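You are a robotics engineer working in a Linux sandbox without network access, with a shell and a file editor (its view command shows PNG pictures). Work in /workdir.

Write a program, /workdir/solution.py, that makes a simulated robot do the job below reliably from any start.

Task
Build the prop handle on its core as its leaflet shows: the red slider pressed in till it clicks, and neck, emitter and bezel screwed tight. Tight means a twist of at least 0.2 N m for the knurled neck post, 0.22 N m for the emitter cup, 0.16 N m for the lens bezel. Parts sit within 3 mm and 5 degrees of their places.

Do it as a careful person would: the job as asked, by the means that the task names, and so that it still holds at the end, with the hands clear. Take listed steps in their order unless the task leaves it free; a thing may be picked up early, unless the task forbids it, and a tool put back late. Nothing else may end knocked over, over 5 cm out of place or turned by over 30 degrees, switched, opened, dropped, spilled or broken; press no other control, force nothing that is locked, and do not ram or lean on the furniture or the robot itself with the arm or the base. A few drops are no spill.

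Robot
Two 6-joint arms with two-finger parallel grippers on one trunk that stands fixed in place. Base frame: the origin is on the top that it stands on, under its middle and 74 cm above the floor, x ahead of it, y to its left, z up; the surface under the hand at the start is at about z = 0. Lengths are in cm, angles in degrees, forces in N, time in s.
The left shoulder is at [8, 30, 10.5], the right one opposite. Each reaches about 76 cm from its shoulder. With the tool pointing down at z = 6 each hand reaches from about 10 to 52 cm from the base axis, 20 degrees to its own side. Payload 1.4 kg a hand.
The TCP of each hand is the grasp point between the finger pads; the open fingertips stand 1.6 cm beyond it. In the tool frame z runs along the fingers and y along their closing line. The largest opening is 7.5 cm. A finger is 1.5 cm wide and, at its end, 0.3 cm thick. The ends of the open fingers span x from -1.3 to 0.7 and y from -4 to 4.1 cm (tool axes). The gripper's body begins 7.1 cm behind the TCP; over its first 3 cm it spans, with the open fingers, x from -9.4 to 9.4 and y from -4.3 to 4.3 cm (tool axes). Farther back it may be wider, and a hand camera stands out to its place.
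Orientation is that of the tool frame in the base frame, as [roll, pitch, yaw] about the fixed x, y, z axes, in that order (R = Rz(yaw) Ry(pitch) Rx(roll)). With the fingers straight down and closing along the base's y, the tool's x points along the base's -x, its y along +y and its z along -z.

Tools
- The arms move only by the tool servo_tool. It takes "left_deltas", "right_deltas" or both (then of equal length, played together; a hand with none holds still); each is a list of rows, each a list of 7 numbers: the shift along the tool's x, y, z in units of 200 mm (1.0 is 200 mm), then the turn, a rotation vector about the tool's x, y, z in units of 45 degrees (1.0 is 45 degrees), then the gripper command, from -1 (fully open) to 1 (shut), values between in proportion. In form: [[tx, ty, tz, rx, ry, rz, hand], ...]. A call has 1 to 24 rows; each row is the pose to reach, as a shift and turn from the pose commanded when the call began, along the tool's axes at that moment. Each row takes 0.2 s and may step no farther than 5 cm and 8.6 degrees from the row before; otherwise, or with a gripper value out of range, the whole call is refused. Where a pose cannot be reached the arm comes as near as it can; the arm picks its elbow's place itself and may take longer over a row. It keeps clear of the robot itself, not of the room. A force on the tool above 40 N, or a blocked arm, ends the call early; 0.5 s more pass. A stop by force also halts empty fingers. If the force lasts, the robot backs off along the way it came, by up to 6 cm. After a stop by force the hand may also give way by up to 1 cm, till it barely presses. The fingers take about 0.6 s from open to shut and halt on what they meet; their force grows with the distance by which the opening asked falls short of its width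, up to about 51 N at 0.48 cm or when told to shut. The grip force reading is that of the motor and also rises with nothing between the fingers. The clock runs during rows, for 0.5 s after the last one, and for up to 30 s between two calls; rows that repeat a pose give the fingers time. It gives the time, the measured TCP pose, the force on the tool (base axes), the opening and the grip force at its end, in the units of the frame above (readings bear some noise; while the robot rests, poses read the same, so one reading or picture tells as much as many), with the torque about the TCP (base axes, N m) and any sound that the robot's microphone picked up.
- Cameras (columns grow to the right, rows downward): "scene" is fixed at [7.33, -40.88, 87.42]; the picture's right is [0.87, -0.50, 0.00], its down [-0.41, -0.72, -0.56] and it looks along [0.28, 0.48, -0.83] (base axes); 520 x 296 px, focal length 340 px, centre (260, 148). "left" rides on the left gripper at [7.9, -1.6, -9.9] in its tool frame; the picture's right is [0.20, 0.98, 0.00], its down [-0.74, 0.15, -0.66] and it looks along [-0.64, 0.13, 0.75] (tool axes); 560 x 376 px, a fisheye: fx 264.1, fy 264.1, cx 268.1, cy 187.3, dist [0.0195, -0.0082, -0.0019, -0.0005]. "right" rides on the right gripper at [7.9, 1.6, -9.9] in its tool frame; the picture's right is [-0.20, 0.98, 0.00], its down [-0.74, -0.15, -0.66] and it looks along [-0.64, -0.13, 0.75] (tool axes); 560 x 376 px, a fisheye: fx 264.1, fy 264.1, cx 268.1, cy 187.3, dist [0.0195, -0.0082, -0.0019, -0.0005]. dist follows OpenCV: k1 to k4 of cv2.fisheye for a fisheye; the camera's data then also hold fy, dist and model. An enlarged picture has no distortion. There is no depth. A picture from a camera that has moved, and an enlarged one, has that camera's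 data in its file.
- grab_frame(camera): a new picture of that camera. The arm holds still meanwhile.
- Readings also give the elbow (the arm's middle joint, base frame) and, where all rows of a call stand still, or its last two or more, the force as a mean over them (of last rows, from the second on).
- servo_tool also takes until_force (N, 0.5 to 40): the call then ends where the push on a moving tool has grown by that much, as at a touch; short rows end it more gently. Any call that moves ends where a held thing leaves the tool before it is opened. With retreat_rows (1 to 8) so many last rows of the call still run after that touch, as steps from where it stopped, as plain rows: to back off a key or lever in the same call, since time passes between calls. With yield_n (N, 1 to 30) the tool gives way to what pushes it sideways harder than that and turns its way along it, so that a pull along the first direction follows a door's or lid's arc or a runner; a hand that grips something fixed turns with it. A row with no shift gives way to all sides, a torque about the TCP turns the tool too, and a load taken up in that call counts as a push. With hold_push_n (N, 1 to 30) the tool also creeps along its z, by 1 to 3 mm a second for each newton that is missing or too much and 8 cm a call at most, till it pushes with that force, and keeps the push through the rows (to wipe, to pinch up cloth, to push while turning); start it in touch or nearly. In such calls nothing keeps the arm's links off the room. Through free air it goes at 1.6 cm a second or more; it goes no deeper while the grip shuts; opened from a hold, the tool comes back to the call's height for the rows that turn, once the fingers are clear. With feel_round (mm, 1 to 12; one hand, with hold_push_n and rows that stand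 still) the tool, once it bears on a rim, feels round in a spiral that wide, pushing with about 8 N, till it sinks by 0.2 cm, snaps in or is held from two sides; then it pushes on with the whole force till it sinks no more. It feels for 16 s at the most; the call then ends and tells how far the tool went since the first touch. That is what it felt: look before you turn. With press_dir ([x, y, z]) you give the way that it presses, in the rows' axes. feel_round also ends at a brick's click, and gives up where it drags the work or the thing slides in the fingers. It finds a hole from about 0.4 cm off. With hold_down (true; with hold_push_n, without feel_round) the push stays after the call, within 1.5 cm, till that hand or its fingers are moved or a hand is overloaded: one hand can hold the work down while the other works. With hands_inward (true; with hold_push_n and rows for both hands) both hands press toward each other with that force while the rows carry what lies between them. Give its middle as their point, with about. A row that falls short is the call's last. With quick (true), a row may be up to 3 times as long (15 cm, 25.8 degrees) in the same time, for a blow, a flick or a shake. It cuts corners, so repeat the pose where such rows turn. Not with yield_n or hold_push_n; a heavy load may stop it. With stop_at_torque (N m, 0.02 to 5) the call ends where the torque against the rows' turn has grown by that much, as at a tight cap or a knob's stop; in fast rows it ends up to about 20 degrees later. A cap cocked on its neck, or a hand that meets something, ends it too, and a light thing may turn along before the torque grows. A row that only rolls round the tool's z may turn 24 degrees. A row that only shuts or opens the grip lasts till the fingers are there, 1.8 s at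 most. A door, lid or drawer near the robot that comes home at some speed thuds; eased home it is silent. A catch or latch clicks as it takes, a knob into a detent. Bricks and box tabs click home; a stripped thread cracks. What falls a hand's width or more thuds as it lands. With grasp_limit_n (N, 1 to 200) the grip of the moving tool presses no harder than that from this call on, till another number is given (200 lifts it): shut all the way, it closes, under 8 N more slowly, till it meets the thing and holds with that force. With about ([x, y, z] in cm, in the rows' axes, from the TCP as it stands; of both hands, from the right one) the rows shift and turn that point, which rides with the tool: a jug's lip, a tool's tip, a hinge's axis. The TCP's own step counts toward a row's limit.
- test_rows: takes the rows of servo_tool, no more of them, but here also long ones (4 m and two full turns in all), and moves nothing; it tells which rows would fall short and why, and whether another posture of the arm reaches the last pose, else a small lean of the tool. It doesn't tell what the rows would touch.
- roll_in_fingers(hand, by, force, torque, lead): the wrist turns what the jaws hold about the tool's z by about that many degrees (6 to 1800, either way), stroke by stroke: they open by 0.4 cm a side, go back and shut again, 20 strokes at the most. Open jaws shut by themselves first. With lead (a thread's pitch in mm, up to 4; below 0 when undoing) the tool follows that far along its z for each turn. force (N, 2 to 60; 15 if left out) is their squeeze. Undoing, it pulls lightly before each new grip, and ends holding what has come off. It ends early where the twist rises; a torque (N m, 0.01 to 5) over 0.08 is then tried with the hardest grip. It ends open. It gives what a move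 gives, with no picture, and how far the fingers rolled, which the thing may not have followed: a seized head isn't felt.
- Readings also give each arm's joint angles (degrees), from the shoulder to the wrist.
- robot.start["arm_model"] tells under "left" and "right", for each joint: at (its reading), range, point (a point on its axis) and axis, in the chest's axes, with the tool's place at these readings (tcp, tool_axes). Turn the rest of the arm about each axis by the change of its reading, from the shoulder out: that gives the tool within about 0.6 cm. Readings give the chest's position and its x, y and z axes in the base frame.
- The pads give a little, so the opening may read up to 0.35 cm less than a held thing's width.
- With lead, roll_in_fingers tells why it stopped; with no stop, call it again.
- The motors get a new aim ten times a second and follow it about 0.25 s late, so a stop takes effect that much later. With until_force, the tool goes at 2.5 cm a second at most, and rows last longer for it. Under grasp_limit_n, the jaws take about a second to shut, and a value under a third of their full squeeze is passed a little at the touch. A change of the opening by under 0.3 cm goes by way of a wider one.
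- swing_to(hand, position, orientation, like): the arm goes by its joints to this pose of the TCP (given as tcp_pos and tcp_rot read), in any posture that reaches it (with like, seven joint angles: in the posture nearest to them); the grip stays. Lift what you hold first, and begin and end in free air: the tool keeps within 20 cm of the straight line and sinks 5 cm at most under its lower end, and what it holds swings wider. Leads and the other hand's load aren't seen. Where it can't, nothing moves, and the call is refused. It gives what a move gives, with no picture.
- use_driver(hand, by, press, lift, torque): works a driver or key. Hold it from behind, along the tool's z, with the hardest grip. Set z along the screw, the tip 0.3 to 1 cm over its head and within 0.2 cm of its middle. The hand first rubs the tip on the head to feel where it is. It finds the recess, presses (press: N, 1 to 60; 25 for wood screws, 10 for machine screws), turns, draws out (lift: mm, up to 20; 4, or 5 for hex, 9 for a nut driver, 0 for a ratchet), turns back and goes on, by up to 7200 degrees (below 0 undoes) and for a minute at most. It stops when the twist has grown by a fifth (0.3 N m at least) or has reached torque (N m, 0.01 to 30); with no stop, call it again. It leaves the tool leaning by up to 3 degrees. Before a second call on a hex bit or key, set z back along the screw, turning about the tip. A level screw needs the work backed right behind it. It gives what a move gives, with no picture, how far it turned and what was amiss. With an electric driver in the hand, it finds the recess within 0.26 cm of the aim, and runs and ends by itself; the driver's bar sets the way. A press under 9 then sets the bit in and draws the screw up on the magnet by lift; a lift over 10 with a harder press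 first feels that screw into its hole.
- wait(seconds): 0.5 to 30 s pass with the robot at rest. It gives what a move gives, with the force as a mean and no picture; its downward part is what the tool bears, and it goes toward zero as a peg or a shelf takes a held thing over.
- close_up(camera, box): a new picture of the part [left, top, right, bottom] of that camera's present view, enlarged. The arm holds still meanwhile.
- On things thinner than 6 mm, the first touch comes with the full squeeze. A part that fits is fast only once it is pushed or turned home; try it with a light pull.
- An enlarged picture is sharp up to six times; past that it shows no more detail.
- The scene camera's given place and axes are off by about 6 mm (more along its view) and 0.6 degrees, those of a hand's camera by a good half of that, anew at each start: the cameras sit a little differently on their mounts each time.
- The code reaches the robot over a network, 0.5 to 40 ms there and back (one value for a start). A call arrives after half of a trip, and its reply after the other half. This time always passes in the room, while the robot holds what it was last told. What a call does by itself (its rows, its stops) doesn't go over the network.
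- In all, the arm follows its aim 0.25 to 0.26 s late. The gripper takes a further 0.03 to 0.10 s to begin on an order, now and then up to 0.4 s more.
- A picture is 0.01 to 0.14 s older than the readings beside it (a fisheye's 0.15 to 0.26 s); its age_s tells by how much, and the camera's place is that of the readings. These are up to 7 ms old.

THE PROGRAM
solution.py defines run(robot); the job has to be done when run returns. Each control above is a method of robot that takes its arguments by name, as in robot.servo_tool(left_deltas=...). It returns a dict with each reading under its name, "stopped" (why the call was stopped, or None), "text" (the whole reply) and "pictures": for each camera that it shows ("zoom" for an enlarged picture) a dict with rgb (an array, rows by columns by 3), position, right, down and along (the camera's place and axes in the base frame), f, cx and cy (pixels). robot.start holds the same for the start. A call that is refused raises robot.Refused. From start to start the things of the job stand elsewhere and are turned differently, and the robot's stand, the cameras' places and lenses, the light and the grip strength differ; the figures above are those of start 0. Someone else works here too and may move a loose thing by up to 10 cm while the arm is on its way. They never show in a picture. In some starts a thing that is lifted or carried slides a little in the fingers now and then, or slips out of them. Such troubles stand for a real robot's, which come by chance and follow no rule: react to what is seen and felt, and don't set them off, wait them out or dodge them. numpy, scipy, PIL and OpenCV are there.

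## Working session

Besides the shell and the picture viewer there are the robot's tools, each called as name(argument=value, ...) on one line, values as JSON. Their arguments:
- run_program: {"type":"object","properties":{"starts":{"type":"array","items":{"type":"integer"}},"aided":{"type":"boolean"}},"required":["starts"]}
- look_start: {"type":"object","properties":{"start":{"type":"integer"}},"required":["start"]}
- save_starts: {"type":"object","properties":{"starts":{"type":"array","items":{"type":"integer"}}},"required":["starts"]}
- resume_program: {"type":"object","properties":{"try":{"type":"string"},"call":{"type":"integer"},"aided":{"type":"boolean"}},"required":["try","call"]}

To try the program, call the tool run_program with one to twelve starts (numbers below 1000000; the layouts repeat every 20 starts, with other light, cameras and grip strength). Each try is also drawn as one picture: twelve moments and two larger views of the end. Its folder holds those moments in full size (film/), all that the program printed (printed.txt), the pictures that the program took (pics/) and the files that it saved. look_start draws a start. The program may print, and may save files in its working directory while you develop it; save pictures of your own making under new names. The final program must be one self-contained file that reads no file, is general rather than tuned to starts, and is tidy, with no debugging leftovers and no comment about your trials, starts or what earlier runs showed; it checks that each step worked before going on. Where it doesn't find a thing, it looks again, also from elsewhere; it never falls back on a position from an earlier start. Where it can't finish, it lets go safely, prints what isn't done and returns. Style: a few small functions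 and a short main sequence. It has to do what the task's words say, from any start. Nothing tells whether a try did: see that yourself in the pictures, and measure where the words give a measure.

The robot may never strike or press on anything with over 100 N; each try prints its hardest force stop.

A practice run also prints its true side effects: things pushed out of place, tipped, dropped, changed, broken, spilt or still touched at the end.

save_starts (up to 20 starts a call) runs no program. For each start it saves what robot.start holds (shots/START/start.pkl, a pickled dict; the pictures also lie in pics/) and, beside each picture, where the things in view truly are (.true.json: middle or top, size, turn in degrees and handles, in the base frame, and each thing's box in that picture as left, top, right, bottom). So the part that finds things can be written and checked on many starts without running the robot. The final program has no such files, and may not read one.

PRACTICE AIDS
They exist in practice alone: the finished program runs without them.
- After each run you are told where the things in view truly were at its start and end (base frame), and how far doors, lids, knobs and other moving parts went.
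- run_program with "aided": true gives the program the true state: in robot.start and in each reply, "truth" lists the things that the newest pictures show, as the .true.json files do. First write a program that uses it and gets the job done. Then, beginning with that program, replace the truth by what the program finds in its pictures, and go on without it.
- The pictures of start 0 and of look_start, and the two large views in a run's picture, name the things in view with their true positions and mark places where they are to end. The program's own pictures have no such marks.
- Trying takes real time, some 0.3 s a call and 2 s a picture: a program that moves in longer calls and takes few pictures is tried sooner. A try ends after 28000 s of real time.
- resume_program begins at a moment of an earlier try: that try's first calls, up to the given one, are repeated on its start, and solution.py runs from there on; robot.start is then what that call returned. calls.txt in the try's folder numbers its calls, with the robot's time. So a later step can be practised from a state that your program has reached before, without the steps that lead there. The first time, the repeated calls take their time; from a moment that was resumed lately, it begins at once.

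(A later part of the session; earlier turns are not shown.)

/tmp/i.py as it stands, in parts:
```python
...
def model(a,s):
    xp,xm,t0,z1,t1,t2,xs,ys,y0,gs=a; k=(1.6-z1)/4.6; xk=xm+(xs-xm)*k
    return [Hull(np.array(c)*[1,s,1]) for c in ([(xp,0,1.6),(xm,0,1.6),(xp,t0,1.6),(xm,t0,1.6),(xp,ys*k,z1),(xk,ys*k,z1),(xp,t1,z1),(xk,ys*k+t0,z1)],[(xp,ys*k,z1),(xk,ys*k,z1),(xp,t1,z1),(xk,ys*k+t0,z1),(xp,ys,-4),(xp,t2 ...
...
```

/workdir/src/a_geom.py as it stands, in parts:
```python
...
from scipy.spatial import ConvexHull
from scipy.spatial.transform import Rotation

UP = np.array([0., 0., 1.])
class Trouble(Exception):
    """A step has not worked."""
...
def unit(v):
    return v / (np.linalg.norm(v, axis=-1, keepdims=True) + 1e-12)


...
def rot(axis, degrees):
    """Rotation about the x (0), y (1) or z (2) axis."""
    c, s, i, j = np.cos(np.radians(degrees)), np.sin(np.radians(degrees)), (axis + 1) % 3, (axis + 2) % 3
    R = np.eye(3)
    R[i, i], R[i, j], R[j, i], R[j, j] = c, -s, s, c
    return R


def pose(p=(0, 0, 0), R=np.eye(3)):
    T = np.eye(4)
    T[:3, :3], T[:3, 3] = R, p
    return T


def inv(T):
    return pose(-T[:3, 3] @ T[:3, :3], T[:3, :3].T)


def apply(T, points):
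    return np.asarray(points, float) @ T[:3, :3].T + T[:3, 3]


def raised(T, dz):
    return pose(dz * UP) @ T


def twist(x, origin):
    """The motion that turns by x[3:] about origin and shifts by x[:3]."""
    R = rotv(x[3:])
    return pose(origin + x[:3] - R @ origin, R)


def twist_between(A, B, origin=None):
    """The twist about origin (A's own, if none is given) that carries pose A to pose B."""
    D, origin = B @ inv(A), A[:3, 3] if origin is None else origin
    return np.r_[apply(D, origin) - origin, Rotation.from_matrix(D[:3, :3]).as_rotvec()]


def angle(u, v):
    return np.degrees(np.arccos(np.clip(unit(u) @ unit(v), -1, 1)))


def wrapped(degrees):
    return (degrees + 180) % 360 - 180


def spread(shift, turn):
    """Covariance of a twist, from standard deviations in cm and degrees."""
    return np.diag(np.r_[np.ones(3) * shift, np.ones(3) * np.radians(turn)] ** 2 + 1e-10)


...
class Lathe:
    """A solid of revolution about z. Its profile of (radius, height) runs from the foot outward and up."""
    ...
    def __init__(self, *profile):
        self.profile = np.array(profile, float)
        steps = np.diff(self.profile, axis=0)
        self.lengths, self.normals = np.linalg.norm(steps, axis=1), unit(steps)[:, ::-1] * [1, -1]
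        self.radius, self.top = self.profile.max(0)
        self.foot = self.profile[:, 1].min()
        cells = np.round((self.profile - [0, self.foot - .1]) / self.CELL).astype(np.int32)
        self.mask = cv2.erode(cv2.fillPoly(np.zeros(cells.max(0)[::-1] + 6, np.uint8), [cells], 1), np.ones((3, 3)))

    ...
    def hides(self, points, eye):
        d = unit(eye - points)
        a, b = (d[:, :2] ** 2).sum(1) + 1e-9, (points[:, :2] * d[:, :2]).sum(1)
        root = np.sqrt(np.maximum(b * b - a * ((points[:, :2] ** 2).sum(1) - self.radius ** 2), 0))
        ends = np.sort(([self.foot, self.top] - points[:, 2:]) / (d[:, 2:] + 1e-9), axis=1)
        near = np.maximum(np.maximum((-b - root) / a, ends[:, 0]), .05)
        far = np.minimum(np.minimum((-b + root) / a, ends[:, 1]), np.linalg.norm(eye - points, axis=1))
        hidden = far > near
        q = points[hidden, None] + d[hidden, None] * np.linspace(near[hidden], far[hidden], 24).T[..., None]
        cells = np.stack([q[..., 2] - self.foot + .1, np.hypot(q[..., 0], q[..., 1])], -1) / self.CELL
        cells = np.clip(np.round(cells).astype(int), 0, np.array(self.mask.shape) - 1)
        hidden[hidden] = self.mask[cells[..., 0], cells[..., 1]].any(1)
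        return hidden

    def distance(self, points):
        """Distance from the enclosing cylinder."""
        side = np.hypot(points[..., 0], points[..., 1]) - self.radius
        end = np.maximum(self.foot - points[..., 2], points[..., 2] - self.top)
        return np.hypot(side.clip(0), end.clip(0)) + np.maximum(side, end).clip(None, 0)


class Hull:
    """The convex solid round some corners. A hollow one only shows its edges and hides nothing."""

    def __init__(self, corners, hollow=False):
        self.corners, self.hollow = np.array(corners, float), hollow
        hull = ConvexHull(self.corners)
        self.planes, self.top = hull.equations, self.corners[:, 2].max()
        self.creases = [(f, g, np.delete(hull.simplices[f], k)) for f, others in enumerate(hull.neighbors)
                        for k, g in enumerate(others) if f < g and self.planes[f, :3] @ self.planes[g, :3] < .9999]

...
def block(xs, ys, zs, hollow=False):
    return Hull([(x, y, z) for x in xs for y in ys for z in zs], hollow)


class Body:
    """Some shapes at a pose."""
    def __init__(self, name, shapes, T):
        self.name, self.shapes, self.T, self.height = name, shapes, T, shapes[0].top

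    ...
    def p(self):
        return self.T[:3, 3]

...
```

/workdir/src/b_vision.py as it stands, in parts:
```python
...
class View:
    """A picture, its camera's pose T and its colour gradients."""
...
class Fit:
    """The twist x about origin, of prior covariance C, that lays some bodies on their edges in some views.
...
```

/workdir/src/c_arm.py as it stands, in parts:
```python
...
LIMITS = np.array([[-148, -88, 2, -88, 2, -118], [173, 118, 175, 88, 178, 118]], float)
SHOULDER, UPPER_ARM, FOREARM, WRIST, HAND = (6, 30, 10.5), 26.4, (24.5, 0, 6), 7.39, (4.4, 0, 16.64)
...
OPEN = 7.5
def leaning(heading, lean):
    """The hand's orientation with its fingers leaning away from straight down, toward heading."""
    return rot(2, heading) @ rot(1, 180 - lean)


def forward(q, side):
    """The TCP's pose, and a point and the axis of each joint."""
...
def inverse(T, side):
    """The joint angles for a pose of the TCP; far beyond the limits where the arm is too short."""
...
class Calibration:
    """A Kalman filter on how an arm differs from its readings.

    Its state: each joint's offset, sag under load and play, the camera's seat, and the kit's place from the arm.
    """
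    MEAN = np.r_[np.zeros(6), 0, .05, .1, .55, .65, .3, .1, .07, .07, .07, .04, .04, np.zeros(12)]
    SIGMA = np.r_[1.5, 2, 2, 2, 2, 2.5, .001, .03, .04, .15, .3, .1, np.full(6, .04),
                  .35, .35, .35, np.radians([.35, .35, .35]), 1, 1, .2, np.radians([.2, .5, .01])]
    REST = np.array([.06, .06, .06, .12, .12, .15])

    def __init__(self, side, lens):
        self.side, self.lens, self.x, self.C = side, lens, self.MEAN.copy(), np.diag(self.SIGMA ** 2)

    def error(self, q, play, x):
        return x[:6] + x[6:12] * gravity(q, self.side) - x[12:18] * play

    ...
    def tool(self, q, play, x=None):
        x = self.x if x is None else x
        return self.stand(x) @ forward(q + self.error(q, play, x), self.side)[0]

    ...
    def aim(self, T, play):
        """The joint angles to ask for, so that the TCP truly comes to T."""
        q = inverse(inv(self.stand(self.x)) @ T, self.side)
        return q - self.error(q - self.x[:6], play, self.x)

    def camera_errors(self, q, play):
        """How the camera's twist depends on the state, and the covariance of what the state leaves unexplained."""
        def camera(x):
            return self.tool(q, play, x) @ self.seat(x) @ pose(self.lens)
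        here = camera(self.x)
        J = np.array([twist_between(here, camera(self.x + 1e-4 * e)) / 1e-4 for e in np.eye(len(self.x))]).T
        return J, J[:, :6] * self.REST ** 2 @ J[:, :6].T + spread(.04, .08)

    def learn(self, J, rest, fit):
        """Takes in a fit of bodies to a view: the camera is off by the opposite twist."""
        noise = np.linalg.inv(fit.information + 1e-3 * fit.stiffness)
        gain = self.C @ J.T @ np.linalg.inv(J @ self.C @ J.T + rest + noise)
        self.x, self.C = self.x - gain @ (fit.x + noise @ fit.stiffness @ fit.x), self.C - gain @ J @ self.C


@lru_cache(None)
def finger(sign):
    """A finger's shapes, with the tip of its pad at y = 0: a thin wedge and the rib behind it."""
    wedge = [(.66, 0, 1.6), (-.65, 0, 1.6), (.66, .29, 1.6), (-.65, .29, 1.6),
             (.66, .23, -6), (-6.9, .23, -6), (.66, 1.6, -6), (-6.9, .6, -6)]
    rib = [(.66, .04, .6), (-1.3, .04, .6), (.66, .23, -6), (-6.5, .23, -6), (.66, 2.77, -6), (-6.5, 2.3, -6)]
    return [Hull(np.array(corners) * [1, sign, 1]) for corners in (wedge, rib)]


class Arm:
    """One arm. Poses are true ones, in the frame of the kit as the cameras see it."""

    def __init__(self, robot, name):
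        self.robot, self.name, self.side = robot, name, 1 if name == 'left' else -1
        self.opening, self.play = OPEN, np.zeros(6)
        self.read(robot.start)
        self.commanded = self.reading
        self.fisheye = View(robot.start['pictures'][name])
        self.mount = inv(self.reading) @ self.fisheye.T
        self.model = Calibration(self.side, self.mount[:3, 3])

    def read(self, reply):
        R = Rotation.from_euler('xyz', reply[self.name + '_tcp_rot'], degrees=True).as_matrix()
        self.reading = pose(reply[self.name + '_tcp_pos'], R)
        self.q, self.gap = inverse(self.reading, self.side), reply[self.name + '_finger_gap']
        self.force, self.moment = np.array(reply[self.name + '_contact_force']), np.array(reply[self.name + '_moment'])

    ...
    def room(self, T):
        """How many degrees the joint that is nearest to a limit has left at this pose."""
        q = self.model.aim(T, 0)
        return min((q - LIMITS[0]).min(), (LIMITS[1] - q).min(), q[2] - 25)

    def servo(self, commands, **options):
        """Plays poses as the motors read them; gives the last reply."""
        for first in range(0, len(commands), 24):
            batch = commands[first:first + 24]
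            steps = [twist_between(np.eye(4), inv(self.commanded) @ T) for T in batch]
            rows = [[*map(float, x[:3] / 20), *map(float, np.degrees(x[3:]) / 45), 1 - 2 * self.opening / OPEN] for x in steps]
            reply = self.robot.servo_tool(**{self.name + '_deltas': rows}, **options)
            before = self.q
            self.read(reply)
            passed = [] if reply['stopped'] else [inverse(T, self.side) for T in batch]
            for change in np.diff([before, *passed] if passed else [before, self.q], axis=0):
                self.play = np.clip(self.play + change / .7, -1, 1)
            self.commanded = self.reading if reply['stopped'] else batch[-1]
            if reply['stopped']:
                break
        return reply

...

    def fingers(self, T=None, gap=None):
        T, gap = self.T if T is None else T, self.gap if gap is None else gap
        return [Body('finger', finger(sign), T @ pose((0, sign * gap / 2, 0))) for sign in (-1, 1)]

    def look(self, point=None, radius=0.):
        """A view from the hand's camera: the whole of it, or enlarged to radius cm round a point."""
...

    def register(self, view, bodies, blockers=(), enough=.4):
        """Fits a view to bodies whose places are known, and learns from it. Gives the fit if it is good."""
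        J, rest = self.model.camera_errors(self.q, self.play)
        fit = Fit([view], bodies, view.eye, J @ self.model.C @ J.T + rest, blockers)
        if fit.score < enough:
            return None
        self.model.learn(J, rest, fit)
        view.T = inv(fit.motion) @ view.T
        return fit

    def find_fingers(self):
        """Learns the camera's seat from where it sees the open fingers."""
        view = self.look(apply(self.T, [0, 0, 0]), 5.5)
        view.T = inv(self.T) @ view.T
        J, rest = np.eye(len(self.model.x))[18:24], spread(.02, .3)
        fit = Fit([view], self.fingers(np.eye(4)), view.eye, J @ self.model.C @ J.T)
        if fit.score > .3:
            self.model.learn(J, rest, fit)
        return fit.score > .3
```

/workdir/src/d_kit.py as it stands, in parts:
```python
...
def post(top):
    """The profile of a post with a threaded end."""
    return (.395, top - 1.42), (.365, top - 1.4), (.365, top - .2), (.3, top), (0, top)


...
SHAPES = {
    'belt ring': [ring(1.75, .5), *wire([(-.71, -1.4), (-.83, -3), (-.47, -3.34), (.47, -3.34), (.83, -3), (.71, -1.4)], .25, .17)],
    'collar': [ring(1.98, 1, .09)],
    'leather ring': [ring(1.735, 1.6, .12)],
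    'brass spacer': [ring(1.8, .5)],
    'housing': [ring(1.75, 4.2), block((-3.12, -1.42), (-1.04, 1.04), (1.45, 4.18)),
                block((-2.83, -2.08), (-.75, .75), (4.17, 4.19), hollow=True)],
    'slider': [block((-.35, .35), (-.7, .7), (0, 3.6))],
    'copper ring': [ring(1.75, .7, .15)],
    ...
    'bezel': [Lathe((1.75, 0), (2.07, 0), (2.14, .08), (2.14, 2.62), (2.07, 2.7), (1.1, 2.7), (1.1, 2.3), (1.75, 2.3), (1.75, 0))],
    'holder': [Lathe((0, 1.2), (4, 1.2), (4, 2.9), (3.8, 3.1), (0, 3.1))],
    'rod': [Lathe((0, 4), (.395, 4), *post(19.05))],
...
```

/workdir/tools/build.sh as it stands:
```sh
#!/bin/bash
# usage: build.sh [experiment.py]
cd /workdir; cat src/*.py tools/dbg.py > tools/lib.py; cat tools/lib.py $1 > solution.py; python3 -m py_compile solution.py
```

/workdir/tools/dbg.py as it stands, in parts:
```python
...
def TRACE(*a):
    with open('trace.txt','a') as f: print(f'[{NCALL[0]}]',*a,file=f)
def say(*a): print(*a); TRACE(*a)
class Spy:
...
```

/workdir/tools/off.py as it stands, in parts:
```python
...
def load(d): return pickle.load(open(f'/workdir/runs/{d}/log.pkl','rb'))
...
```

View /workdir/v/a.png

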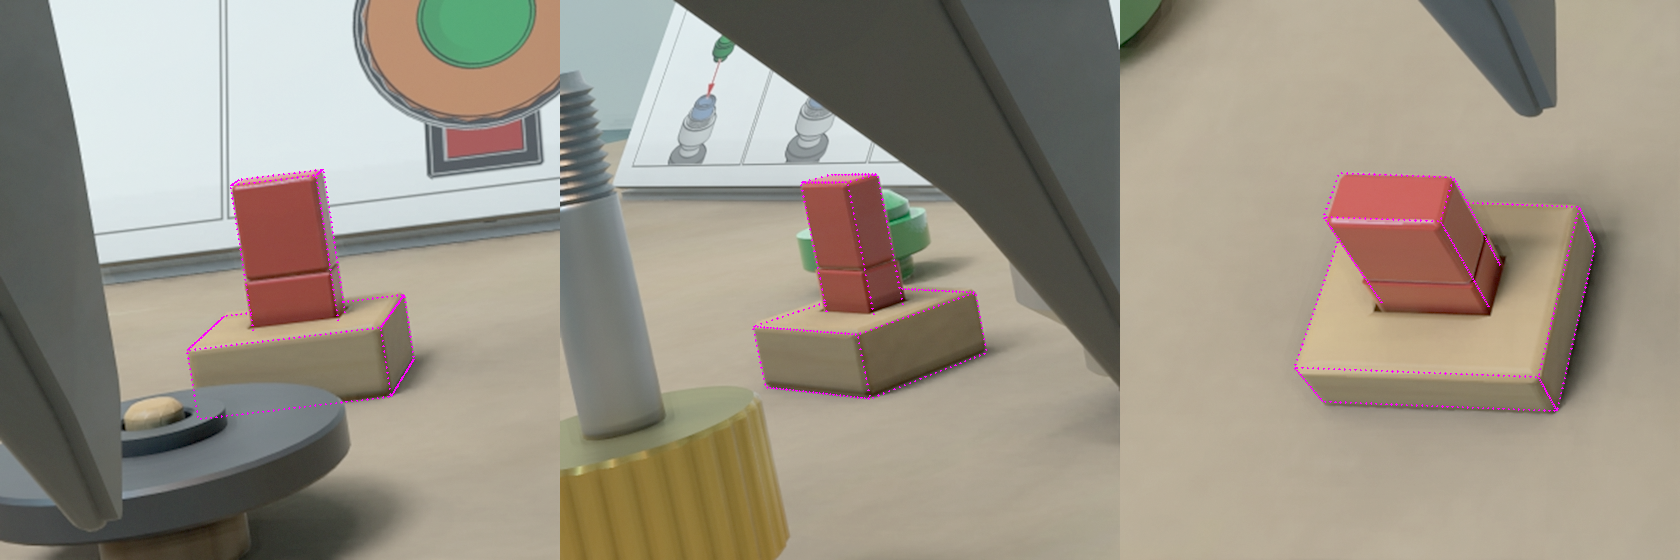

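```bash
cd /workdir && python3 - <<'E'
s=open('src/a_geom.py').read()
s=s.replace('''        steps = np.diff(self.profile, axis=0)
        self.lengths, self.normals = np.linalg.norm(steps, axis=1), unit(steps)[:, ::-1] * [1, -1]
        self.radius, self.top = self.profile.max(0)
        self.foot = self.profile[:, 1].min()
''','''        self.steps = np.diff(self.profile, axis=0)
        self.lengths, self.normals = np.linalg.norm(self.steps, axis=1), unit(self.steps)[:, ::-1] * [1, -1]
        self.radius, self.top = self.profile.max(0)
        self.foot = self.profile[:, 1].min()
        self.middle, self.extent = (self.foot + self.top) / 2 * UP, np.hypot(self.radius, (self.top - self.foot) / 2)
''')
s=s.replace('''        cells = np.stack([q[..., 2] - self.foot + .1, np.hypot(q[..., 0], q[..., 1])], -1) / self.CELL
        cells = np.clip(np.round(cells).astype(int), 0, np.array(self.mask.shape) - 1)
        hidden[hidden] = self.mask[cells[..., 0], cells[..., 1]].any(1)
        return hidden
''','''        hidden[hidden] = self.holds(q).any(1)
        return hidden

    def holds(self, points):
        cells = np.stack([points[..., 2] - self.foot + .1, np.hypot(points[..., 0], points[..., 1])], -1) / self.CELL
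        cells = np.clip(np.round(cells).astype(int), 0, np.array(self.mask.shape) - 1)
        return self.mask[cells[..., 0], cells[..., 1]] > 0
''')
a=s.index('        """Distance from the enclosing cylinder."""'); b=s.index('class Hull')
s=s[:a]+'''        offsets = np.c_[np.hypot(points[:, 0], points[:, 1]), points[:, 2]][:, None] - self.profile[:-1]
        along = ((offsets * self.steps).sum(2) / self.lengths ** 2).clip(0, 1)
        return np.linalg.norm(offsets - along[..., None] * self.steps, axis=2).min(1) * np.where(self.holds(points), -1, 1)


'''+s[b:]
s=s.replace('''        self.creases = [(f, g,''','''        self.middle = self.corners.mean(0)
        self.extent = np.linalg.norm(self.corners - self.middle, axis=1).max()
        self.creases = [(f, g,''')
s=s.replace("name, shapes, T, shapes[0].top","name, shapes, T, max(shape.top for shape in shapes)")
a=s.index('    def distance(self, points):\n        local = apply(inv(self.T), points)')
s=s[:a]+'''    def clearance(self, spheres, limit):
        """The least distance from spheres (rows of x, y, z, radius), if it is under limit."""
        local = (spheres[:, :3] - self.p) @ self.T[:3, :3]
        for shape in self.shapes:
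            near = np.linalg.norm(local - shape.middle, axis=1) - spheres[:, 3] < shape.extent + limit
            if near.any():
                limit = min(limit, (shape.distance(local[near]) - spheres[near, 3]).min())
        return limit


class Spheres:
    """An obstacle made of spheres."""

    def __init__(self, spheres):
        self.spheres = spheres

    def clearance(self, spheres, limit):
        return min(limit, (cdist(spheres[:, :3], self.spheres[:, :3]) - spheres[:, 3:] - self.spheres[:, 3]).min())


'''
s=s.replace("from scipy.spatial.transform","from scipy.spatial.distance import cdist\nfrom scipy.spatial.transform")
open('src/a_geom.py','w').write(s)

s=open('src/b_vision.py').read()
s=s.rstrip('\n')+'''

    def update(self, x, C, J, noise):
        """A Kalman step on a state x of covariance C, of which this fit has seen J times the error."""
        own = np.linalg.inv(self.information + 1e-3 * self.stiffness)
        gain = C @ J.T @ np.linalg.inv(J @ C @ J.T + noise + own)
        return x + gain @ (self.x + own @ self.stiffness @ self.x), C - gain @ J @ C


'''
open('src/b_vision.py','w').write(s)

s=open('src/c_arm.py').read()
a=s.index("        noise = np.linalg.inv(fit.information"); b=s.index("@lru_cache(None)\ndef finger")
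s=s[:a]+"        self.x, self.C = fit.update(self.x, self.C, -J, rest)\n\n\n"+s[b:]
s=s.replace('''class Arm:
''','''@lru_cache(None)
def hand_spheres(side):
    """Spheres (x, y, z, radius) that cover the shut hand, and how far each moves with the opening."""
    rows = [(x, y, -8, 2.3, 0) for x in (-1.3, -4.4, -7.4) for y in (-2.6, 0, 2.6)] + [(-4.4, 0, z, 3.6, 0) for z in (-12, -16.6)]
    rows += [(7.9, -1.6 * side, -9.9, 1.9, 0)] + [(x, -.2 * x * side, -11.5 + .15 * x, 1.3, 0) for x in (1, 3, 5)]
    for z in (1.6, 1.1, .5, -.2, -1, -2, -3.3, -4.6, -6):
        back = (1.6 - z) / 7.6
        for x in np.linspace(.66, -.65 - 6.25 * back, 3 + int(4 * back)):
            for y in (.23 * back, max(.29 + 1.31 * back, .29 - .414 * z)):
                rows += [(x, sign * y, z, .3 * back, sign / 2) for sign in (-1, 1)]
    return np.array(rows)


class Arm:
''')
a=s.index("    def servo(self"); b=s.index("    def fingers(self")
s=s[:a]+'''    def spheres(self, T, gap, load=None):
        """Spheres that cover hand and forearm at a pose, and the load: a body at its pose in the hand."""
        hand, joints = hand_spheres(self.side), forward(self.model.aim(T, 0), self.side)[1]
        rows = [np.c_[apply(T, hand[:, :3] + np.outer(hand[:, 4], (0, gap, 0))), hand[:, 3]],
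                np.c_[np.linspace(joints[2], joints[3], 5), np.full(5, 4.5)]]
        rows += [[[*apply(T @ load.T, shape.middle), shape.extent]] for shape in (load.shapes[:2] if load else ())]
        return np.concatenate(rows)

    def clearance(self, T, gap, obstacles, load=None, limit=2.):
        spheres = self.spheres(T, gap, load)
        for obstacle in obstacles:
            limit = obstacle.clearance(spheres, limit)
            if limit < -.5:
                break
        return limit

    def servo(self, commands, free=True, **options):
        """Plays poses as the motors read them. In free air, the next move makes up for what this one fell short."""
        for first in range(0, len(commands), 24):
            batch = commands[first:first + 24]
            steps = [twist_between(np.eye(4), inv(self.commanded) @ T) for T in batch]
            rows = [[*map(float, x[:3] / 20), *map(float, np.degrees(x[3:]) / 45), 1 - 2 * self.opening / OPEN] for x in steps]
            reply = self.robot.servo_tool(**{self.name + '_deltas': rows}, **options)
            before, guided = self.q, reply['stopped'] or 'hold_push_n' in options
            self.read(reply)
            for change in np.diff([before, *([self.q] if guided else [inverse(T, self.side) for T in batch])], axis=0):
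                self.play = np.clip(self.play + change / .7, -1, 1)
            self.commanded = self.reading if guided else batch[-1]
            if reply['stopped']:
                break
        if free:
            self.commanded = twist(.6 * twist_between(self.commanded, self.reading), self.commanded[:3, 3]) @ self.commanded
        return reply

    def command(self, T):
        return forward(self.model.aim(T, self.play), self.side)[0]

    def follow(self, poses, step=4., turn=7., rest=0, **options):
        """Moves through poses along straight lines, in rows of at most step cm and turn degrees."""
        commands, here = [], self.target
        for T in poses:
            x = twist_between(here, T)
            n = int(np.ceil(max(np.linalg.norm(x[:3]) / step, np.degrees(np.linalg.norm(x[3:])) / turn, 1e-3)))
            commands += [self.command(twist(x * k / n, here[:3, 3]) @ here) for k in range(1, n + 1)]
            here = T
        return self.servo(commands + commands[-1:] * rest, **options)

    def settle(self, T, tolerance=.06):
        """Goes to a pose nearby, till the readings agree with it."""
        for _ in range(4):
            self.follow([T], step=1.5, rest=1)
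            if np.linalg.norm(self.T[:3, 3] - T[:3, 3]) < tolerance:
                break

    def grip(self, opening, **options):
        self.opening = float(np.clip(opening, 0, OPEN))
        return self.servo([self.commanded], free=False, **options)

    def rest(self):
        """Stands still for so long that a picture shows the present pose."""
        self.servo([self.commanded] * 2, free=False)

'''+s[b:]
s=s.replace('''    def register(self, view, bodies, blockers=(), enough=.4):
        """Fits a view to bodies whose places are known, and learns from it. Gives the fit if it is good."""
        J, rest = self.model.camera_errors(self.q, self.play)
''','''    def register(self, view, bodies, blockers=(), enough=.4, doubt=.03):
        """Fits a view to bodies whose places are known within doubt, and learns from it. Gives the fit if it is good."""
        J, rest = self.model.camera_errors(self.q, self.play)
        rest = rest + spread(doubt, doubt)
''')
s=s.replace("        if fit.score > .3:\n            self.model.learn(J, rest, fit)","        if fit.score > .3:\n            self.model.learn(J, rest, fit)")
s=s.replace("np.radians([.35, .35, .35]), 1, 1, .2,","np.radians([.35, .35, .35]), 1.2, 1.2, .2,")
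open('src/c_arm.py','w').write(s)

s=open('src/d_kit.py').read()
s=s.replace("'slider': [block((-.35, .35), (-.7, .7), (0, 3.6))],","'slider': [block((-.35, .35), (-.7, .7), (0, 2)), block((-.29, .29), (-.69, .69), (2, 3.57))],")
a=s.index("    'holder'")
s=s[:a]+'''    'core': [Lathe((0, 3.6), (.395, 3.6), *post(19.05))],
    'holder': [Lathe((0, 1.2), (4, 1.2), (4, 2.9), (3.8, 3.1), (0, 3.1))],
    'peg': [Lathe((0, 1.2), (.88, 1.2), (.88, 2), (.37, 2), (.37, 3.3), (0, 3.3))],
    'slider rest': [block((-1.16, 1.16), (-1.55, 1.55), (1.2, 2.35))],
    'lens rest': [block((-1.6, 1.6), (-1.6, 1.6), (1.2, 2))],
    'board': [block((-12.8, 38), (-43, 43), (0, 1.2))],
    'leaflet': [Hull([(x, y, z) for x, z in ((19.1, 1.2), (37, 30.5), (38, 1.2)) for y in (-21.5, 21.5)])],
    'table and walls': [block((-99, 99), (-99, 99), (-9, 0)), block((39, 60), (-99, 99), (0, 99)),
                        block((-99, 99), (-80, -57), (0, 99))],
    'trunk': [Lathe((0, 0), (5.5, 0), (5.5, 7), (3.5, 9), (3.5, 70), (0, 70))],
}
# Where the parts wait, on the kit's board.
PEGS = [('belt ring', 0, 11), ('collar', 7.8, 26), ('leather ring', -7.8, 18.5), ('leather ring', 7.8, 11),
        ('leather ring', 0, 18.5), ('leather ring', 7.8, 18.5), ('brass spacer', 0, 33.5), ('brass spacer', -7.8, 26),
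        ('brass spacer', -7.8, 11), ('housing', 0, 26), ('copper ring', -7.8, -26.6), ('small fin', -7.8, -11),
        ('medium fin', 7.8, -26.6), ('large fin', 0, -11), ('neck', 0, -18.8), ('cup', 7.8, -18.8)]
# How high above its foot a part is gripped, and its width there.
GRIPS = {'belt ring': (.25, 3.35), 'collar': (.5, 3.8), 'leather ring': (.9, 3.3), 'brass spacer': (.25, 3.4),
         'housing': (2.6, 3.3), 'slider': (3.1, 1.4), 'copper ring': (.45, 3.3), 'neck': (1.4, 2.65),
         'small fin': (.55, 3), 'medium fin': (.55, 3.8), 'large fin': (.55, 4.6), 'cup': (2, 4.2), 'lamp': (1.8, 2.7),
         'lens': (1.35, 2.67), 'bezel': (1.9, 4.25)}
CLOCKED = ('belt ring', 'housing', 'slider')
BOARD = 1.2


def body(name, p):
    return Body(name, SHAPES[name], pose(p))


class Kit:
    """What is known of the things: the parts that wait, the stack on the core, and what stands fixed."""

    def __init__(self, middle):
        def at(name, x=0., y=0., z=0.):
            return body(name, np.r_[middle, 0] + (x, y, z))
        self.parts = [at(name, x, y, 2) for name, x, y in PEGS] + [at('slider', 7.8, -11, BOARD)]
        self.holder, self.board, self.stack = at('holder', -.8, .07), at('board'), [at('core', -.8, .07)]
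        self.fittings = [self.holder, at('slider rest', 7.8, -11), at('lens rest', 0, -26.6)] + [at('peg', x, y) for _, x, y in PEGS]
        self.room = [self.board, at('leaflet'), at('table and walls'), body('trunk', (0, 0, 0))]

    def landmarks(self):
        return self.parts + self.stack + [self.holder]

    def obstacles(self, but=None):
        return [thing for thing in self.room + self.stack + self.parts + self.fittings if thing is not but]


def find_kit(robot):
    """Fits the kit to the scene camera's picture, starting from one place in front of the robot after another."""
    for y in (0, 15, -15, 0):
        view, guess = View(robot.grab_frame(camera='scene')['pictures']['scene']), np.array([33., y, 0])
        fit = Fit([view], Kit(guess[:2]).landmarks(), guess, spread([5, 9, .3], [.4, .4, .6]), guesses=5)
        if fit.score > .45:
            return Kit((guess + fit.x[:3])[:2])
    raise Trouble('the kit is not to be seen')


'''
open('src/d_kit.py','w').write(s)
E
cat > src/e_plan.py <<'E'
# ---------------------------------------------------------------- planning moves

PAD = 1.1  # a part is gripped so far beyond the TCP


def gripping(height, heading, lean):
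    """The hand's pose in the frame of a part that it grips at this height."""
    return pose(height * UP, leaning(heading, lean)) @ pose((0, 0, -PAD))


def bearing(arm, p):
    """The heading from the arm's shoulder to a point."""
    return np.degrees(np.arctan2(p[1] - SHOULDER[1] * arm.side, p[0] - SHOULDER[0]))


def heading_of(T):
    return np.degrees(np.arctan2(-T[0, 1], T[1, 1]))


def fits(arm, poses, gap, obstacles, margin=.15, room=4):
    return all(arm.room(T) > room for T in poses) and all(arm.clearance(T, gap, obstacles, limit=margin) >= margin for T in poses)


def hands_at(arm, corners, spacing=1.5):
    """The hand's poses on the way through some sets of joint angles."""
    poses = []
    for a, b in zip(corners, corners[1:]):
        n = int(np.abs(b - a) @ [.8, .8, .7, .4, .3, .15] / spacing / 1.3) + 1
        poses += [arm.model.tool(q, 0) for q in np.linspace(a, b, n + 1)[1:]]
    return poses


def route(arm, goal, obstacles, load=None):
    """A way by the joints to a pose that keeps clear of the obstacles: the shortest of some random ones."""
    ends, gap, random = (arm.target, goal), max(arm.gap, arm.opening), np.random.default_rng(0)
    first, last = (arm.model.aim(T, 0) for T in ends)
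    spare = [arm.clearance(T, gap, obstacles, load) - .1 for T in ends]

    def clear(T):
        need = min(1.5, *(s + .25 * np.linalg.norm((T - end)[:3, 3]) for s, end in zip(spare, ends)))
        return arm.clearance(T, gap, obstacles, load, need) >= need

    def detour(size):
        shares = np.sort(random.uniform(0, 1, random.integers(1, 3)))
        offset = size * (random.normal(size=6) * [1, .7, .7, 1, 1, .5] + [0, -1, -.3, .5, 0, 0])
        return [first, *(np.clip(first + s * (last - first) + offset, *(LIMITS + [[6], [-6]])) for s in shares), last]

    ways = [[first, last]] + [detour(size) for size in np.linspace(3, 28, 400)]
    for way in sorted(ways, key=lambda way: np.linalg.norm(np.diff(way, axis=0) * [1, 1, 1, .5, .4, .2], axis=1).sum()):
        poses = hands_at(arm, way)
        if all(clear(T) for start in (2, 0, 1, 3) for T in poses[start::4]):
            return hands_at(arm, way, 3.)
    raise Trouble(f'the {arm.name} arm finds no free way')


E
cat > src/f_job.py <<'E'
# ---------------------------------------------------------------- the work

class Workshop:
    """The two arms at the kit."""

    def __init__(self, robot):
        self.robot, self.kit = robot, find_kit(robot)
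        self.arms = [Arm(robot, 'left'), Arm(robot, 'right')]

    def other(self, arm):
        return self.arms[arm is self.arms[0]]

    def around(self, arm, but=None):
        """All that an arm has to keep clear of."""
        other = self.other(arm)
        return self.kit.obstacles(but) + [Spheres(other.spheres(other.T, other.gap) + [0, 0, 0, 1.5])]

    def hands(self):
        return [finger for arm in self.arms for finger in arm.fingers()]

    def travel(self, arm, goal, rest=3):
        reply = arm.follow(route(arm, goal, self.around(arm), arm.load), rest=rest)
        if reply['stopped']:
            raise Trouble(f'the {arm.name} arm was stopped on its way')

    def park(self, arm):
        self.travel(arm, pose((26, 32 * arm.side, 17), leaning(0, 30)), rest=0)

    def calibrate(self, arm):
        """Looks at the kit from several sides, to learn how the arm differs from its readings."""
        self.travel(arm, pose((30, 28 * arm.side, 15), leaning(0, 30)))
        arm.find_fingers()
        good = 0
        for x, y, z, heading, lean in [(4, 22, 12, 0, 0), (2, 19, 11, -45, 15), (-5, 24, 10, 10, 35), (-5, 26, 17, -20, 20),
                                       (0, 15, 21, -45, 40), (-2, 25, 11, -60, 35), (-8, 16, 14, 0, 25), (4, 30, 14, -40, 25)]:
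            T = pose(self.kit.board.p + (x, y * arm.side, z), leaning(heading * arm.side, lean))
            if good < 6 and fits(arm, [T], OPEN, self.around(arm), 1.):
                self.travel(arm, T)
                good += arm.register(arm.look(), self.kit.landmarks(), self.hands()) is not None
        self.park(arm)
        if good < 3:
            raise Trouble(f'the {arm.name} camera does not find the kit')

    # ------------------------------------------------------------ picking

    def deliveries(self, arm, name, grasp, seat, entry):
        """The seat's poses, turned about its axis, to which an arm can bring a part that it holds with this grasp."""
        natural = bearing(arm, seat[:3, 3]) - heading_of(seat @ grasp)
        for turn in (0,) if name in CLOCKED else natural + np.array([0, 15, -15, 30, -30, 45, -45, 60, -60]):
            turned = seat @ pose(R=rot(2, turn))
            way = [raised(turned, dz) @ grasp for dz in (entry + 4, entry, max(entry - 1, 0))]
            if fits(arm, way, GRIPS[name][1] + .6, self.kit.obstacles(), .05):
                yield turned

    def grasps(self, part):
        """Arms and grasps for a part, the handiest first."""
        options = []
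        for arm in self.arms:
            for heading in range(-180, 180, 90 if part.name == 'slider' else 18):
                for lean in (40, 45, 35, 30):
                    grasp = gripping(GRIPS[part.name][0], heading, lean)
                    cost = abs(wrapped(heading_of(part.T @ grasp) - bearing(arm, part.p))) + 2 * abs(lean - 40)
                    options.append((cost - 3 * arm.side * part.p[1] + 25 * (heading % 36 == 0), arm, grasp))
        return [option[1:] for option in sorted(options, key=lambda option: option[0])]

    def choose(self, part, seat, entry):
        """An arm, a grasp and an opening with which it can take a part and bring it to its seat."""
        width = GRIPS[part.name][1]
        lugs = [Body('lugs', part.shapes[1:], part.T)] if part.name in ('belt ring', 'housing') else []
        for arm, grasp in self.grasps(part):
            G = part.T @ grasp
            if (fits(arm, [G, raised(G, 2), raised(G, 5)], width + 1.6, self.kit.obstacles(part), .1) and fits(arm, [G], width, lugs, .08)
                    and any(True for _ in self.deliveries(arm, part.name, grasp, seat, entry))):
                return arm, grasp, width + 1.6
        raise Trouble(f'no grasp fits the {part.name}')

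    def sighted(self, arm, part, doubt=.25):
        """The part where the hand's camera sees it now, or None."""
        middle, others = apply(part.T, part.height / 2 * UP), [b for b in self.kit.landmarks() if b is not part]
        view = arm.look(middle, 4.5)
        fit = Fit([view], [part], middle, spread([doubt, doubt, .08], [.7, .7, 2]), self.hands() + others + self.kit.fittings[:2])
        return part.at(fit.motion @ part.T) if fit.score > .35 else None

    def pick(self, arm, part, grasp, opening):
        arm.opening = opening
        self.travel(arm, raised(part.T @ grasp, 4))
        arm.register(arm.look(), self.kit.landmarks(), self.hands())
        seen = self.sighted(arm, part)
        if seen is None:
            raise Trouble(f'the {part.name} is not where it was')
        G = pose(seen.p, part.T[:3, :3]) @ grasp
        arm.follow([raised(G, 1.2)], step=1.5, rest=1)
        if arm.follow([G], step=.4, until_force=8)['stopped']:
            arm.follow([raised(G, 4)])
            raise Trouble(f'the fingers met something at the {part.name}')
        arm.settle(G, .12)
        arm.grip(0, grasp_limit_n=200)
        self.kit.parts.remove(part)
        arm.load = part.at(inv(arm.T) @ pose(seen.p, part.T[:3, :3]))
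        arm.load.T[1, 3] -= apply(arm.load.T, GRIPS[part.name][0] * UP)[1]
        arm.follow([raised(arm.T, 1.8)], step=.6, free=False)
        arm.follow([raised(arm.target, 4)], step=2)
        self.check_grip(arm)

    def check_grip(self, arm):
        if abs(arm.gap - GRIPS[arm.load.name][1]) > .45:
            raise Trouble(f'the {arm.load.name} is not in the fingers')

    # ------------------------------------------------------------ placing

    def watch(self, arm, point, work):
        """Brings an arm to where its camera sees a point from the side of another hand's poses (work)."""
        worker = self.other(arm)
        others = self.kit.obstacles() + [Spheres(worker.spheres(T, OPEN) + [0, 0, 0, 2.5]) for T in work]
        best = heading_of(work[0]) - 85 * arm.side
        if arm.watching is not None and abs(arm.watching[0] - best) < 25 and np.linalg.norm(arm.watching[1] - point) < 3:
            if fits(arm, [arm.T], OPEN, others, .5):
                return
        for heading in sorted(range(-120, 121, 10), key=lambda h: abs(h - best) + .3 * abs(h - bearing(arm, point))):
            for distance, lean in ((13, 55), (11, 65), (17, 55), (9, 55)):
                T = pose(point + rot(2, heading) @ (-distance, 0, 2.5), leaning(heading, lean))
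                if fits(arm, [T], OPEN, others, 1.):
                    arm.opening = OPEN
                    self.travel(arm, T)
                    arm.watching = heading, point
                    return
        raise Trouble(f'the {arm.name} arm finds no place to watch from')

    def measure(self, arm, point, doubt):
        """Sees from both hands how the held part lies to the stack, and corrects its pose in the hand."""
        held, axes, blockers = arm.load.at(arm.T @ arm.load.T), np.kron(np.eye(2), arm.T[:3, :3]), self.hands()
        x, C = np.zeros(6), axes @ spread(np.array([1, .4, 1]) * doubt, np.array([3, 10, 3]) * doubt) @ axes.T
        origin, seen = apply(arm.T, PAD * UP), 0
        for eye in (arm, self.other(arm)):
            view, moved = eye.look(point, 3.4), held.at(twist(x, origin) @ held.T)
            anchor = eye.register(view, self.kit.stack, blockers + [moved], enough=.3, doubt=.1)
            noise, sight = spread(.02, .5), unit(point - view.eye)
            noise[:3, :3] += .25 ** 2 * np.outer(sight, sight)
            fit = Fit([view], [moved], origin, C + noise, blockers + self.kit.stack)
            if anchor and fit.score > .3:
                x, C = fit.update(x, C, np.eye(6), noise)
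                seen += 1
        arm.load = held.at(inv(arm.T) @ twist(x, origin) @ held.T)
        return seen

    def align(self, arm, goal):
        """Holds the part at a goal just over the stack, as both cameras see it."""
        for attempt in range(5):
            arm.settle(goal @ inv(arm.load.T))
            arm.rest()
            self.check_grip(arm)
            before = arm.T @ arm.load.T
            seen = self.measure(arm, goal[:3, 3] + .3 * UP, .3 if attempt == 0 else .15)
            change = twist_between(before, arm.T @ arm.load.T)
            if seen == 2 and np.linalg.norm(change[:3]) < .15 and np.degrees(np.linalg.norm(change[3:])) < 2:
                return

    def lower(self, arm, seat, heights):
        """Lowers the held part over its seat, step by step. Gives whether it went down freely."""
        for dz in heights:
            if arm.follow([raised(seat, dz) @ inv(arm.load.T)], step=.2, until_force=5)['stopped']:
                return False
        return True

    def height(self, arm, seat):
        return (arm.T @ arm.load.T)[2, 3] - seat[2, 3]

    def feel(self, arm, radius, push=8):
        down = (inv(arm.commanded) @ arm.command(raised(arm.target, -1)))[:3, 3]
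        return arm.servo([arm.commanded] * 2, hold_push_n=push, feel_round=radius, press_dir=[float(v) for v in unit(down)])

    def enter(self, arm, seat, entry):
        """Leads the held part over the top of the stack, which it meets entry cm above its seat."""
        depth = min(.8, entry)
        for attempt in range(4):
            self.align(arm, raised(seat, entry + .5))
            arm.settle(raised(seat, entry + .3) @ inv(arm.load.T))
            if self.lower(arm, seat, [entry - depth]) or self.height(arm, seat) < entry - .4:
                return
            arm.follow([raised(arm.T, 1)], step=.5, rest=1)
        raise Trouble(f'the {arm.load.name} does not go on')

    def bring(self, name, seat, entry):
        """Takes a part and leads it on to the stack. Gives the arm that holds it and the seat as it is turned."""
        part = next(part for part in self.kit.parts if part.name == name)
        arm, grasp, opening = self.choose(part, seat, entry)
        seat = next(self.deliveries(arm, name, grasp, seat, entry))
        work = [raised(seat, entry + dz) @ grasp for dz in (0, 4)] + [raised(part.T @ grasp, dz) for dz in (0, 5)]
        if self.other(arm).load is None and arm.watching is not None:
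            self.park(arm)
            arm.watching = None
        self.watch(self.other(arm), seat[:3, 3] + entry * UP, work)
        self.pick(arm, part, grasp, opening)
        self.travel(arm, raised(seat, entry + 3) @ inv(arm.load.T), rest=0)
        self.enter(arm, seat, entry)
        return arm, seat

    def let_go(self, arm, seat):
        """Opens the fingers, draws the hand back, and takes the part for mounted at its seat."""
        part, arm.load = arm.load.at(seat), None
        arm.grip(GRIPS[part.name][1] + 1.2)
        self.kit.stack.append(part)
        here = arm.T
        away = [pose(rot(2, heading_of(here)) @ (-4.5, 0, dz)) @ here for dz in (2.5, 1, 4, 0)]
        arm.follow([max(away, key=lambda T: min(arm.clearance(T, arm.gap, self.around(arm), limit=1.), arm.room(T) / 4))], step=1.5, rest=3)
        return part

    def check_seat(self, arm, part):
        """Makes sure that a part sits on the stack as it should."""
        middle = apply(part.T, part.height / 2 * UP)
        for eye in (arm, self.other(arm)):
            view = eye.look(middle, 4.5)
            eye.register(view, self.kit.stack[:-1], self.hands() + [part], enough=.3, doubt=.1)
            fit = Fit([view], [part], middle, spread([.06, .06, .15], [.5, .5, 3]), self.hands() + self.kit.stack[:-1])
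            if fit.score > .35 and abs(fit.x[2]) < .22:
                return fit
        raise Trouble(f'the {part.name} does not sit on the stack')

    def slip_on(self, name, seat, top):
        """Mounts a part that only has to be lowered, over the top of the stack, as far as the hand can go."""
        entry = top - seat[2, 3]
        arm, seat = self.bring(name, seat, entry)
        lowest = self.height(arm, seat)
        while lowest > .05 and fits(arm, [raised(seat, max(lowest - .2, .05)) @ inv(arm.load.T)], arm.gap + .3, self.around(arm), .1):
            lowest = max(lowest - .2, .05)
        arm.follow([raised(seat, lowest) @ inv(arm.load.T)], step=.5, until_force=10, free=False)
        self.check_seat(arm, self.let_go(arm, seat))


E
sed -i 's/        self.opening, self.play = OPEN, np.zeros(6)/        self.opening, self.play, self.load, self.watching = OPEN, np.zeros(6), None, None/' src/c_arm.py
cat >> tools/dbg.py <<'E'
import base64,zlib
def truth(robot,name,near):
    ts=robot.truth; ts=ts['things'] if isinstance(ts,dict) and 'things' in ts else ts
    ts=[t for t in ts if name.split()[0] in t['name']]
    if ts: t=min(ts,key=lambda t:np.linalg.norm(np.array(t['centre'])-near)); return (t['centre'],t['yaw'],t['tilt'])
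def wrap(cls,name,after=None,before=None):
    f=getattr(cls,name)
    def g(self,*a,**k):
        b=before(self,*a,**k) if before else None
        t=time.process_time(); r=f(self,*a,**k)
        if after: after(self,r,b,time.process_time()-t,*a,**k)
        return r
    setattr(cls,name,g)
def _meas(w,r,b,dt,arm,point,doubt):
    P=arm.T@arm.load.T; x=twist_between(b,P); tr=truth(w.robot,arm.load.name,point)
    TRACE('MEASURE',arm.load.name,'seen',r,'change',x[:3],np.degrees(x[3:]),'at',P[:3,3]-w.kit.stack[0].p,'tilt',round(angle(P[:3,2],UP),1),tr or '')
wrap(Workshop,'measure',_meas,lambda w,arm,*a:arm.T@arm.load.T)
wrap(Workshop,'choose',lambda w,r,b,dt,part,*a:TRACE('CHOOSE',part.name,r[0].name,'heading',round(heading_of(part.T@r[1])),'lean',round(180-angle(r[1][:3,2],UP)),'cpu',round(dt,1)))
wrap(Workshop,'travel',lambda w,r,b,dt,arm,goal,**k:TRACE('TRAVEL',arm.name,goal[:3,3],round(heading_of(goal)),'cpu',round(dt,1)))
wrap(Workshop,'lower',lambda w,r,b,dt,arm,seat,hs:TRACE('LOWER',arm.load.name,r,(arm.T@arm.load.T)[:3,3]-seat[:3,3],hs))
wrap(Workshop,'check_seat',lambda w,r,b,dt,arm,part:TRACE('SEAT',part.name,r.x[:3],np.degrees(r.x[3:]),round(r.score,2),truth(w.robot,part.name,part.p) or ''))
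def dump(w,extra=None):
    B=lambda bs:[(b.name,b.T) for b in bs]
    d=dict(K=w.kit.board.p[:2],parts=B(w.kit.parts),stack=B(w.kit.stack),n=NCALL[0],extra=extra,kit={k:v for k,v in w.kit.__dict__.items() if k not in('parts','stack','holder','board','fittings','room')},arms=[])
    for a in w.arms:
        e={k:v for k,v in a.__dict__.items() if k not in('robot','fisheye','model','load')}
        e['fish']={k:v for k,v in a.fisheye.__dict__.items() if k not in('rgb','tones','gradients')}; e['model']=a.model.__dict__; e['load']=a.load and (a.load.name,a.load.T); d['arms'].append(e)
    os.makedirs('ck',exist_ok=True); pickle.dump(d,open(f'ck/{NCALL[0]:04d}_{extra}.pkl','wb'))
def undump(robot,d):
    w=Workshop.__new__(Workshop); w.robot=robot; w.kit=Kit(d['K']); B=lambda l:[Body(n,SHAPES[n],T) for n,T in l]
    w.kit.parts,w.kit.stack=B(d['parts']),B(d['stack']); w.kit.__dict__.update(d['kit']); NCALL[0]=d['n']; w.arms=[]
    for e in d['arms']:
        a=Arm.__new__(Arm); a.__dict__.update(e); a.robot=robot; a.fisheye=View.__new__(View); a.fisheye.__dict__.update(e['fish'])
        a.model=Calibration.__new__(Calibration); a.model.__dict__.update(e['model']); a.load=e['load'] and B([e['load']])[0]; w.arms.append(a)
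    return w
E
cat > exp/e4.py <<'E'
def run(robot):
    robot=Spy(robot); w=Workshop(robot)
    for a in w.arms: w.calibrate(a)
    z=3.62; core=w.kit.stack[0]
    try:
        for i,name in enumerate(['belt ring','collar']+['leather ring','brass spacer']*3+['leather ring','housing']):
            TAG[0]=name; dump(w,i); w.slip_on(name,raised(core.T,z),19.05); z+=w.kit.stack[-1].height
        dump(w,10)
    except Trouble as e: say('TROUBLE',e)
E
tools/build.sh exp/e4.py
```

```text
(no output)
```

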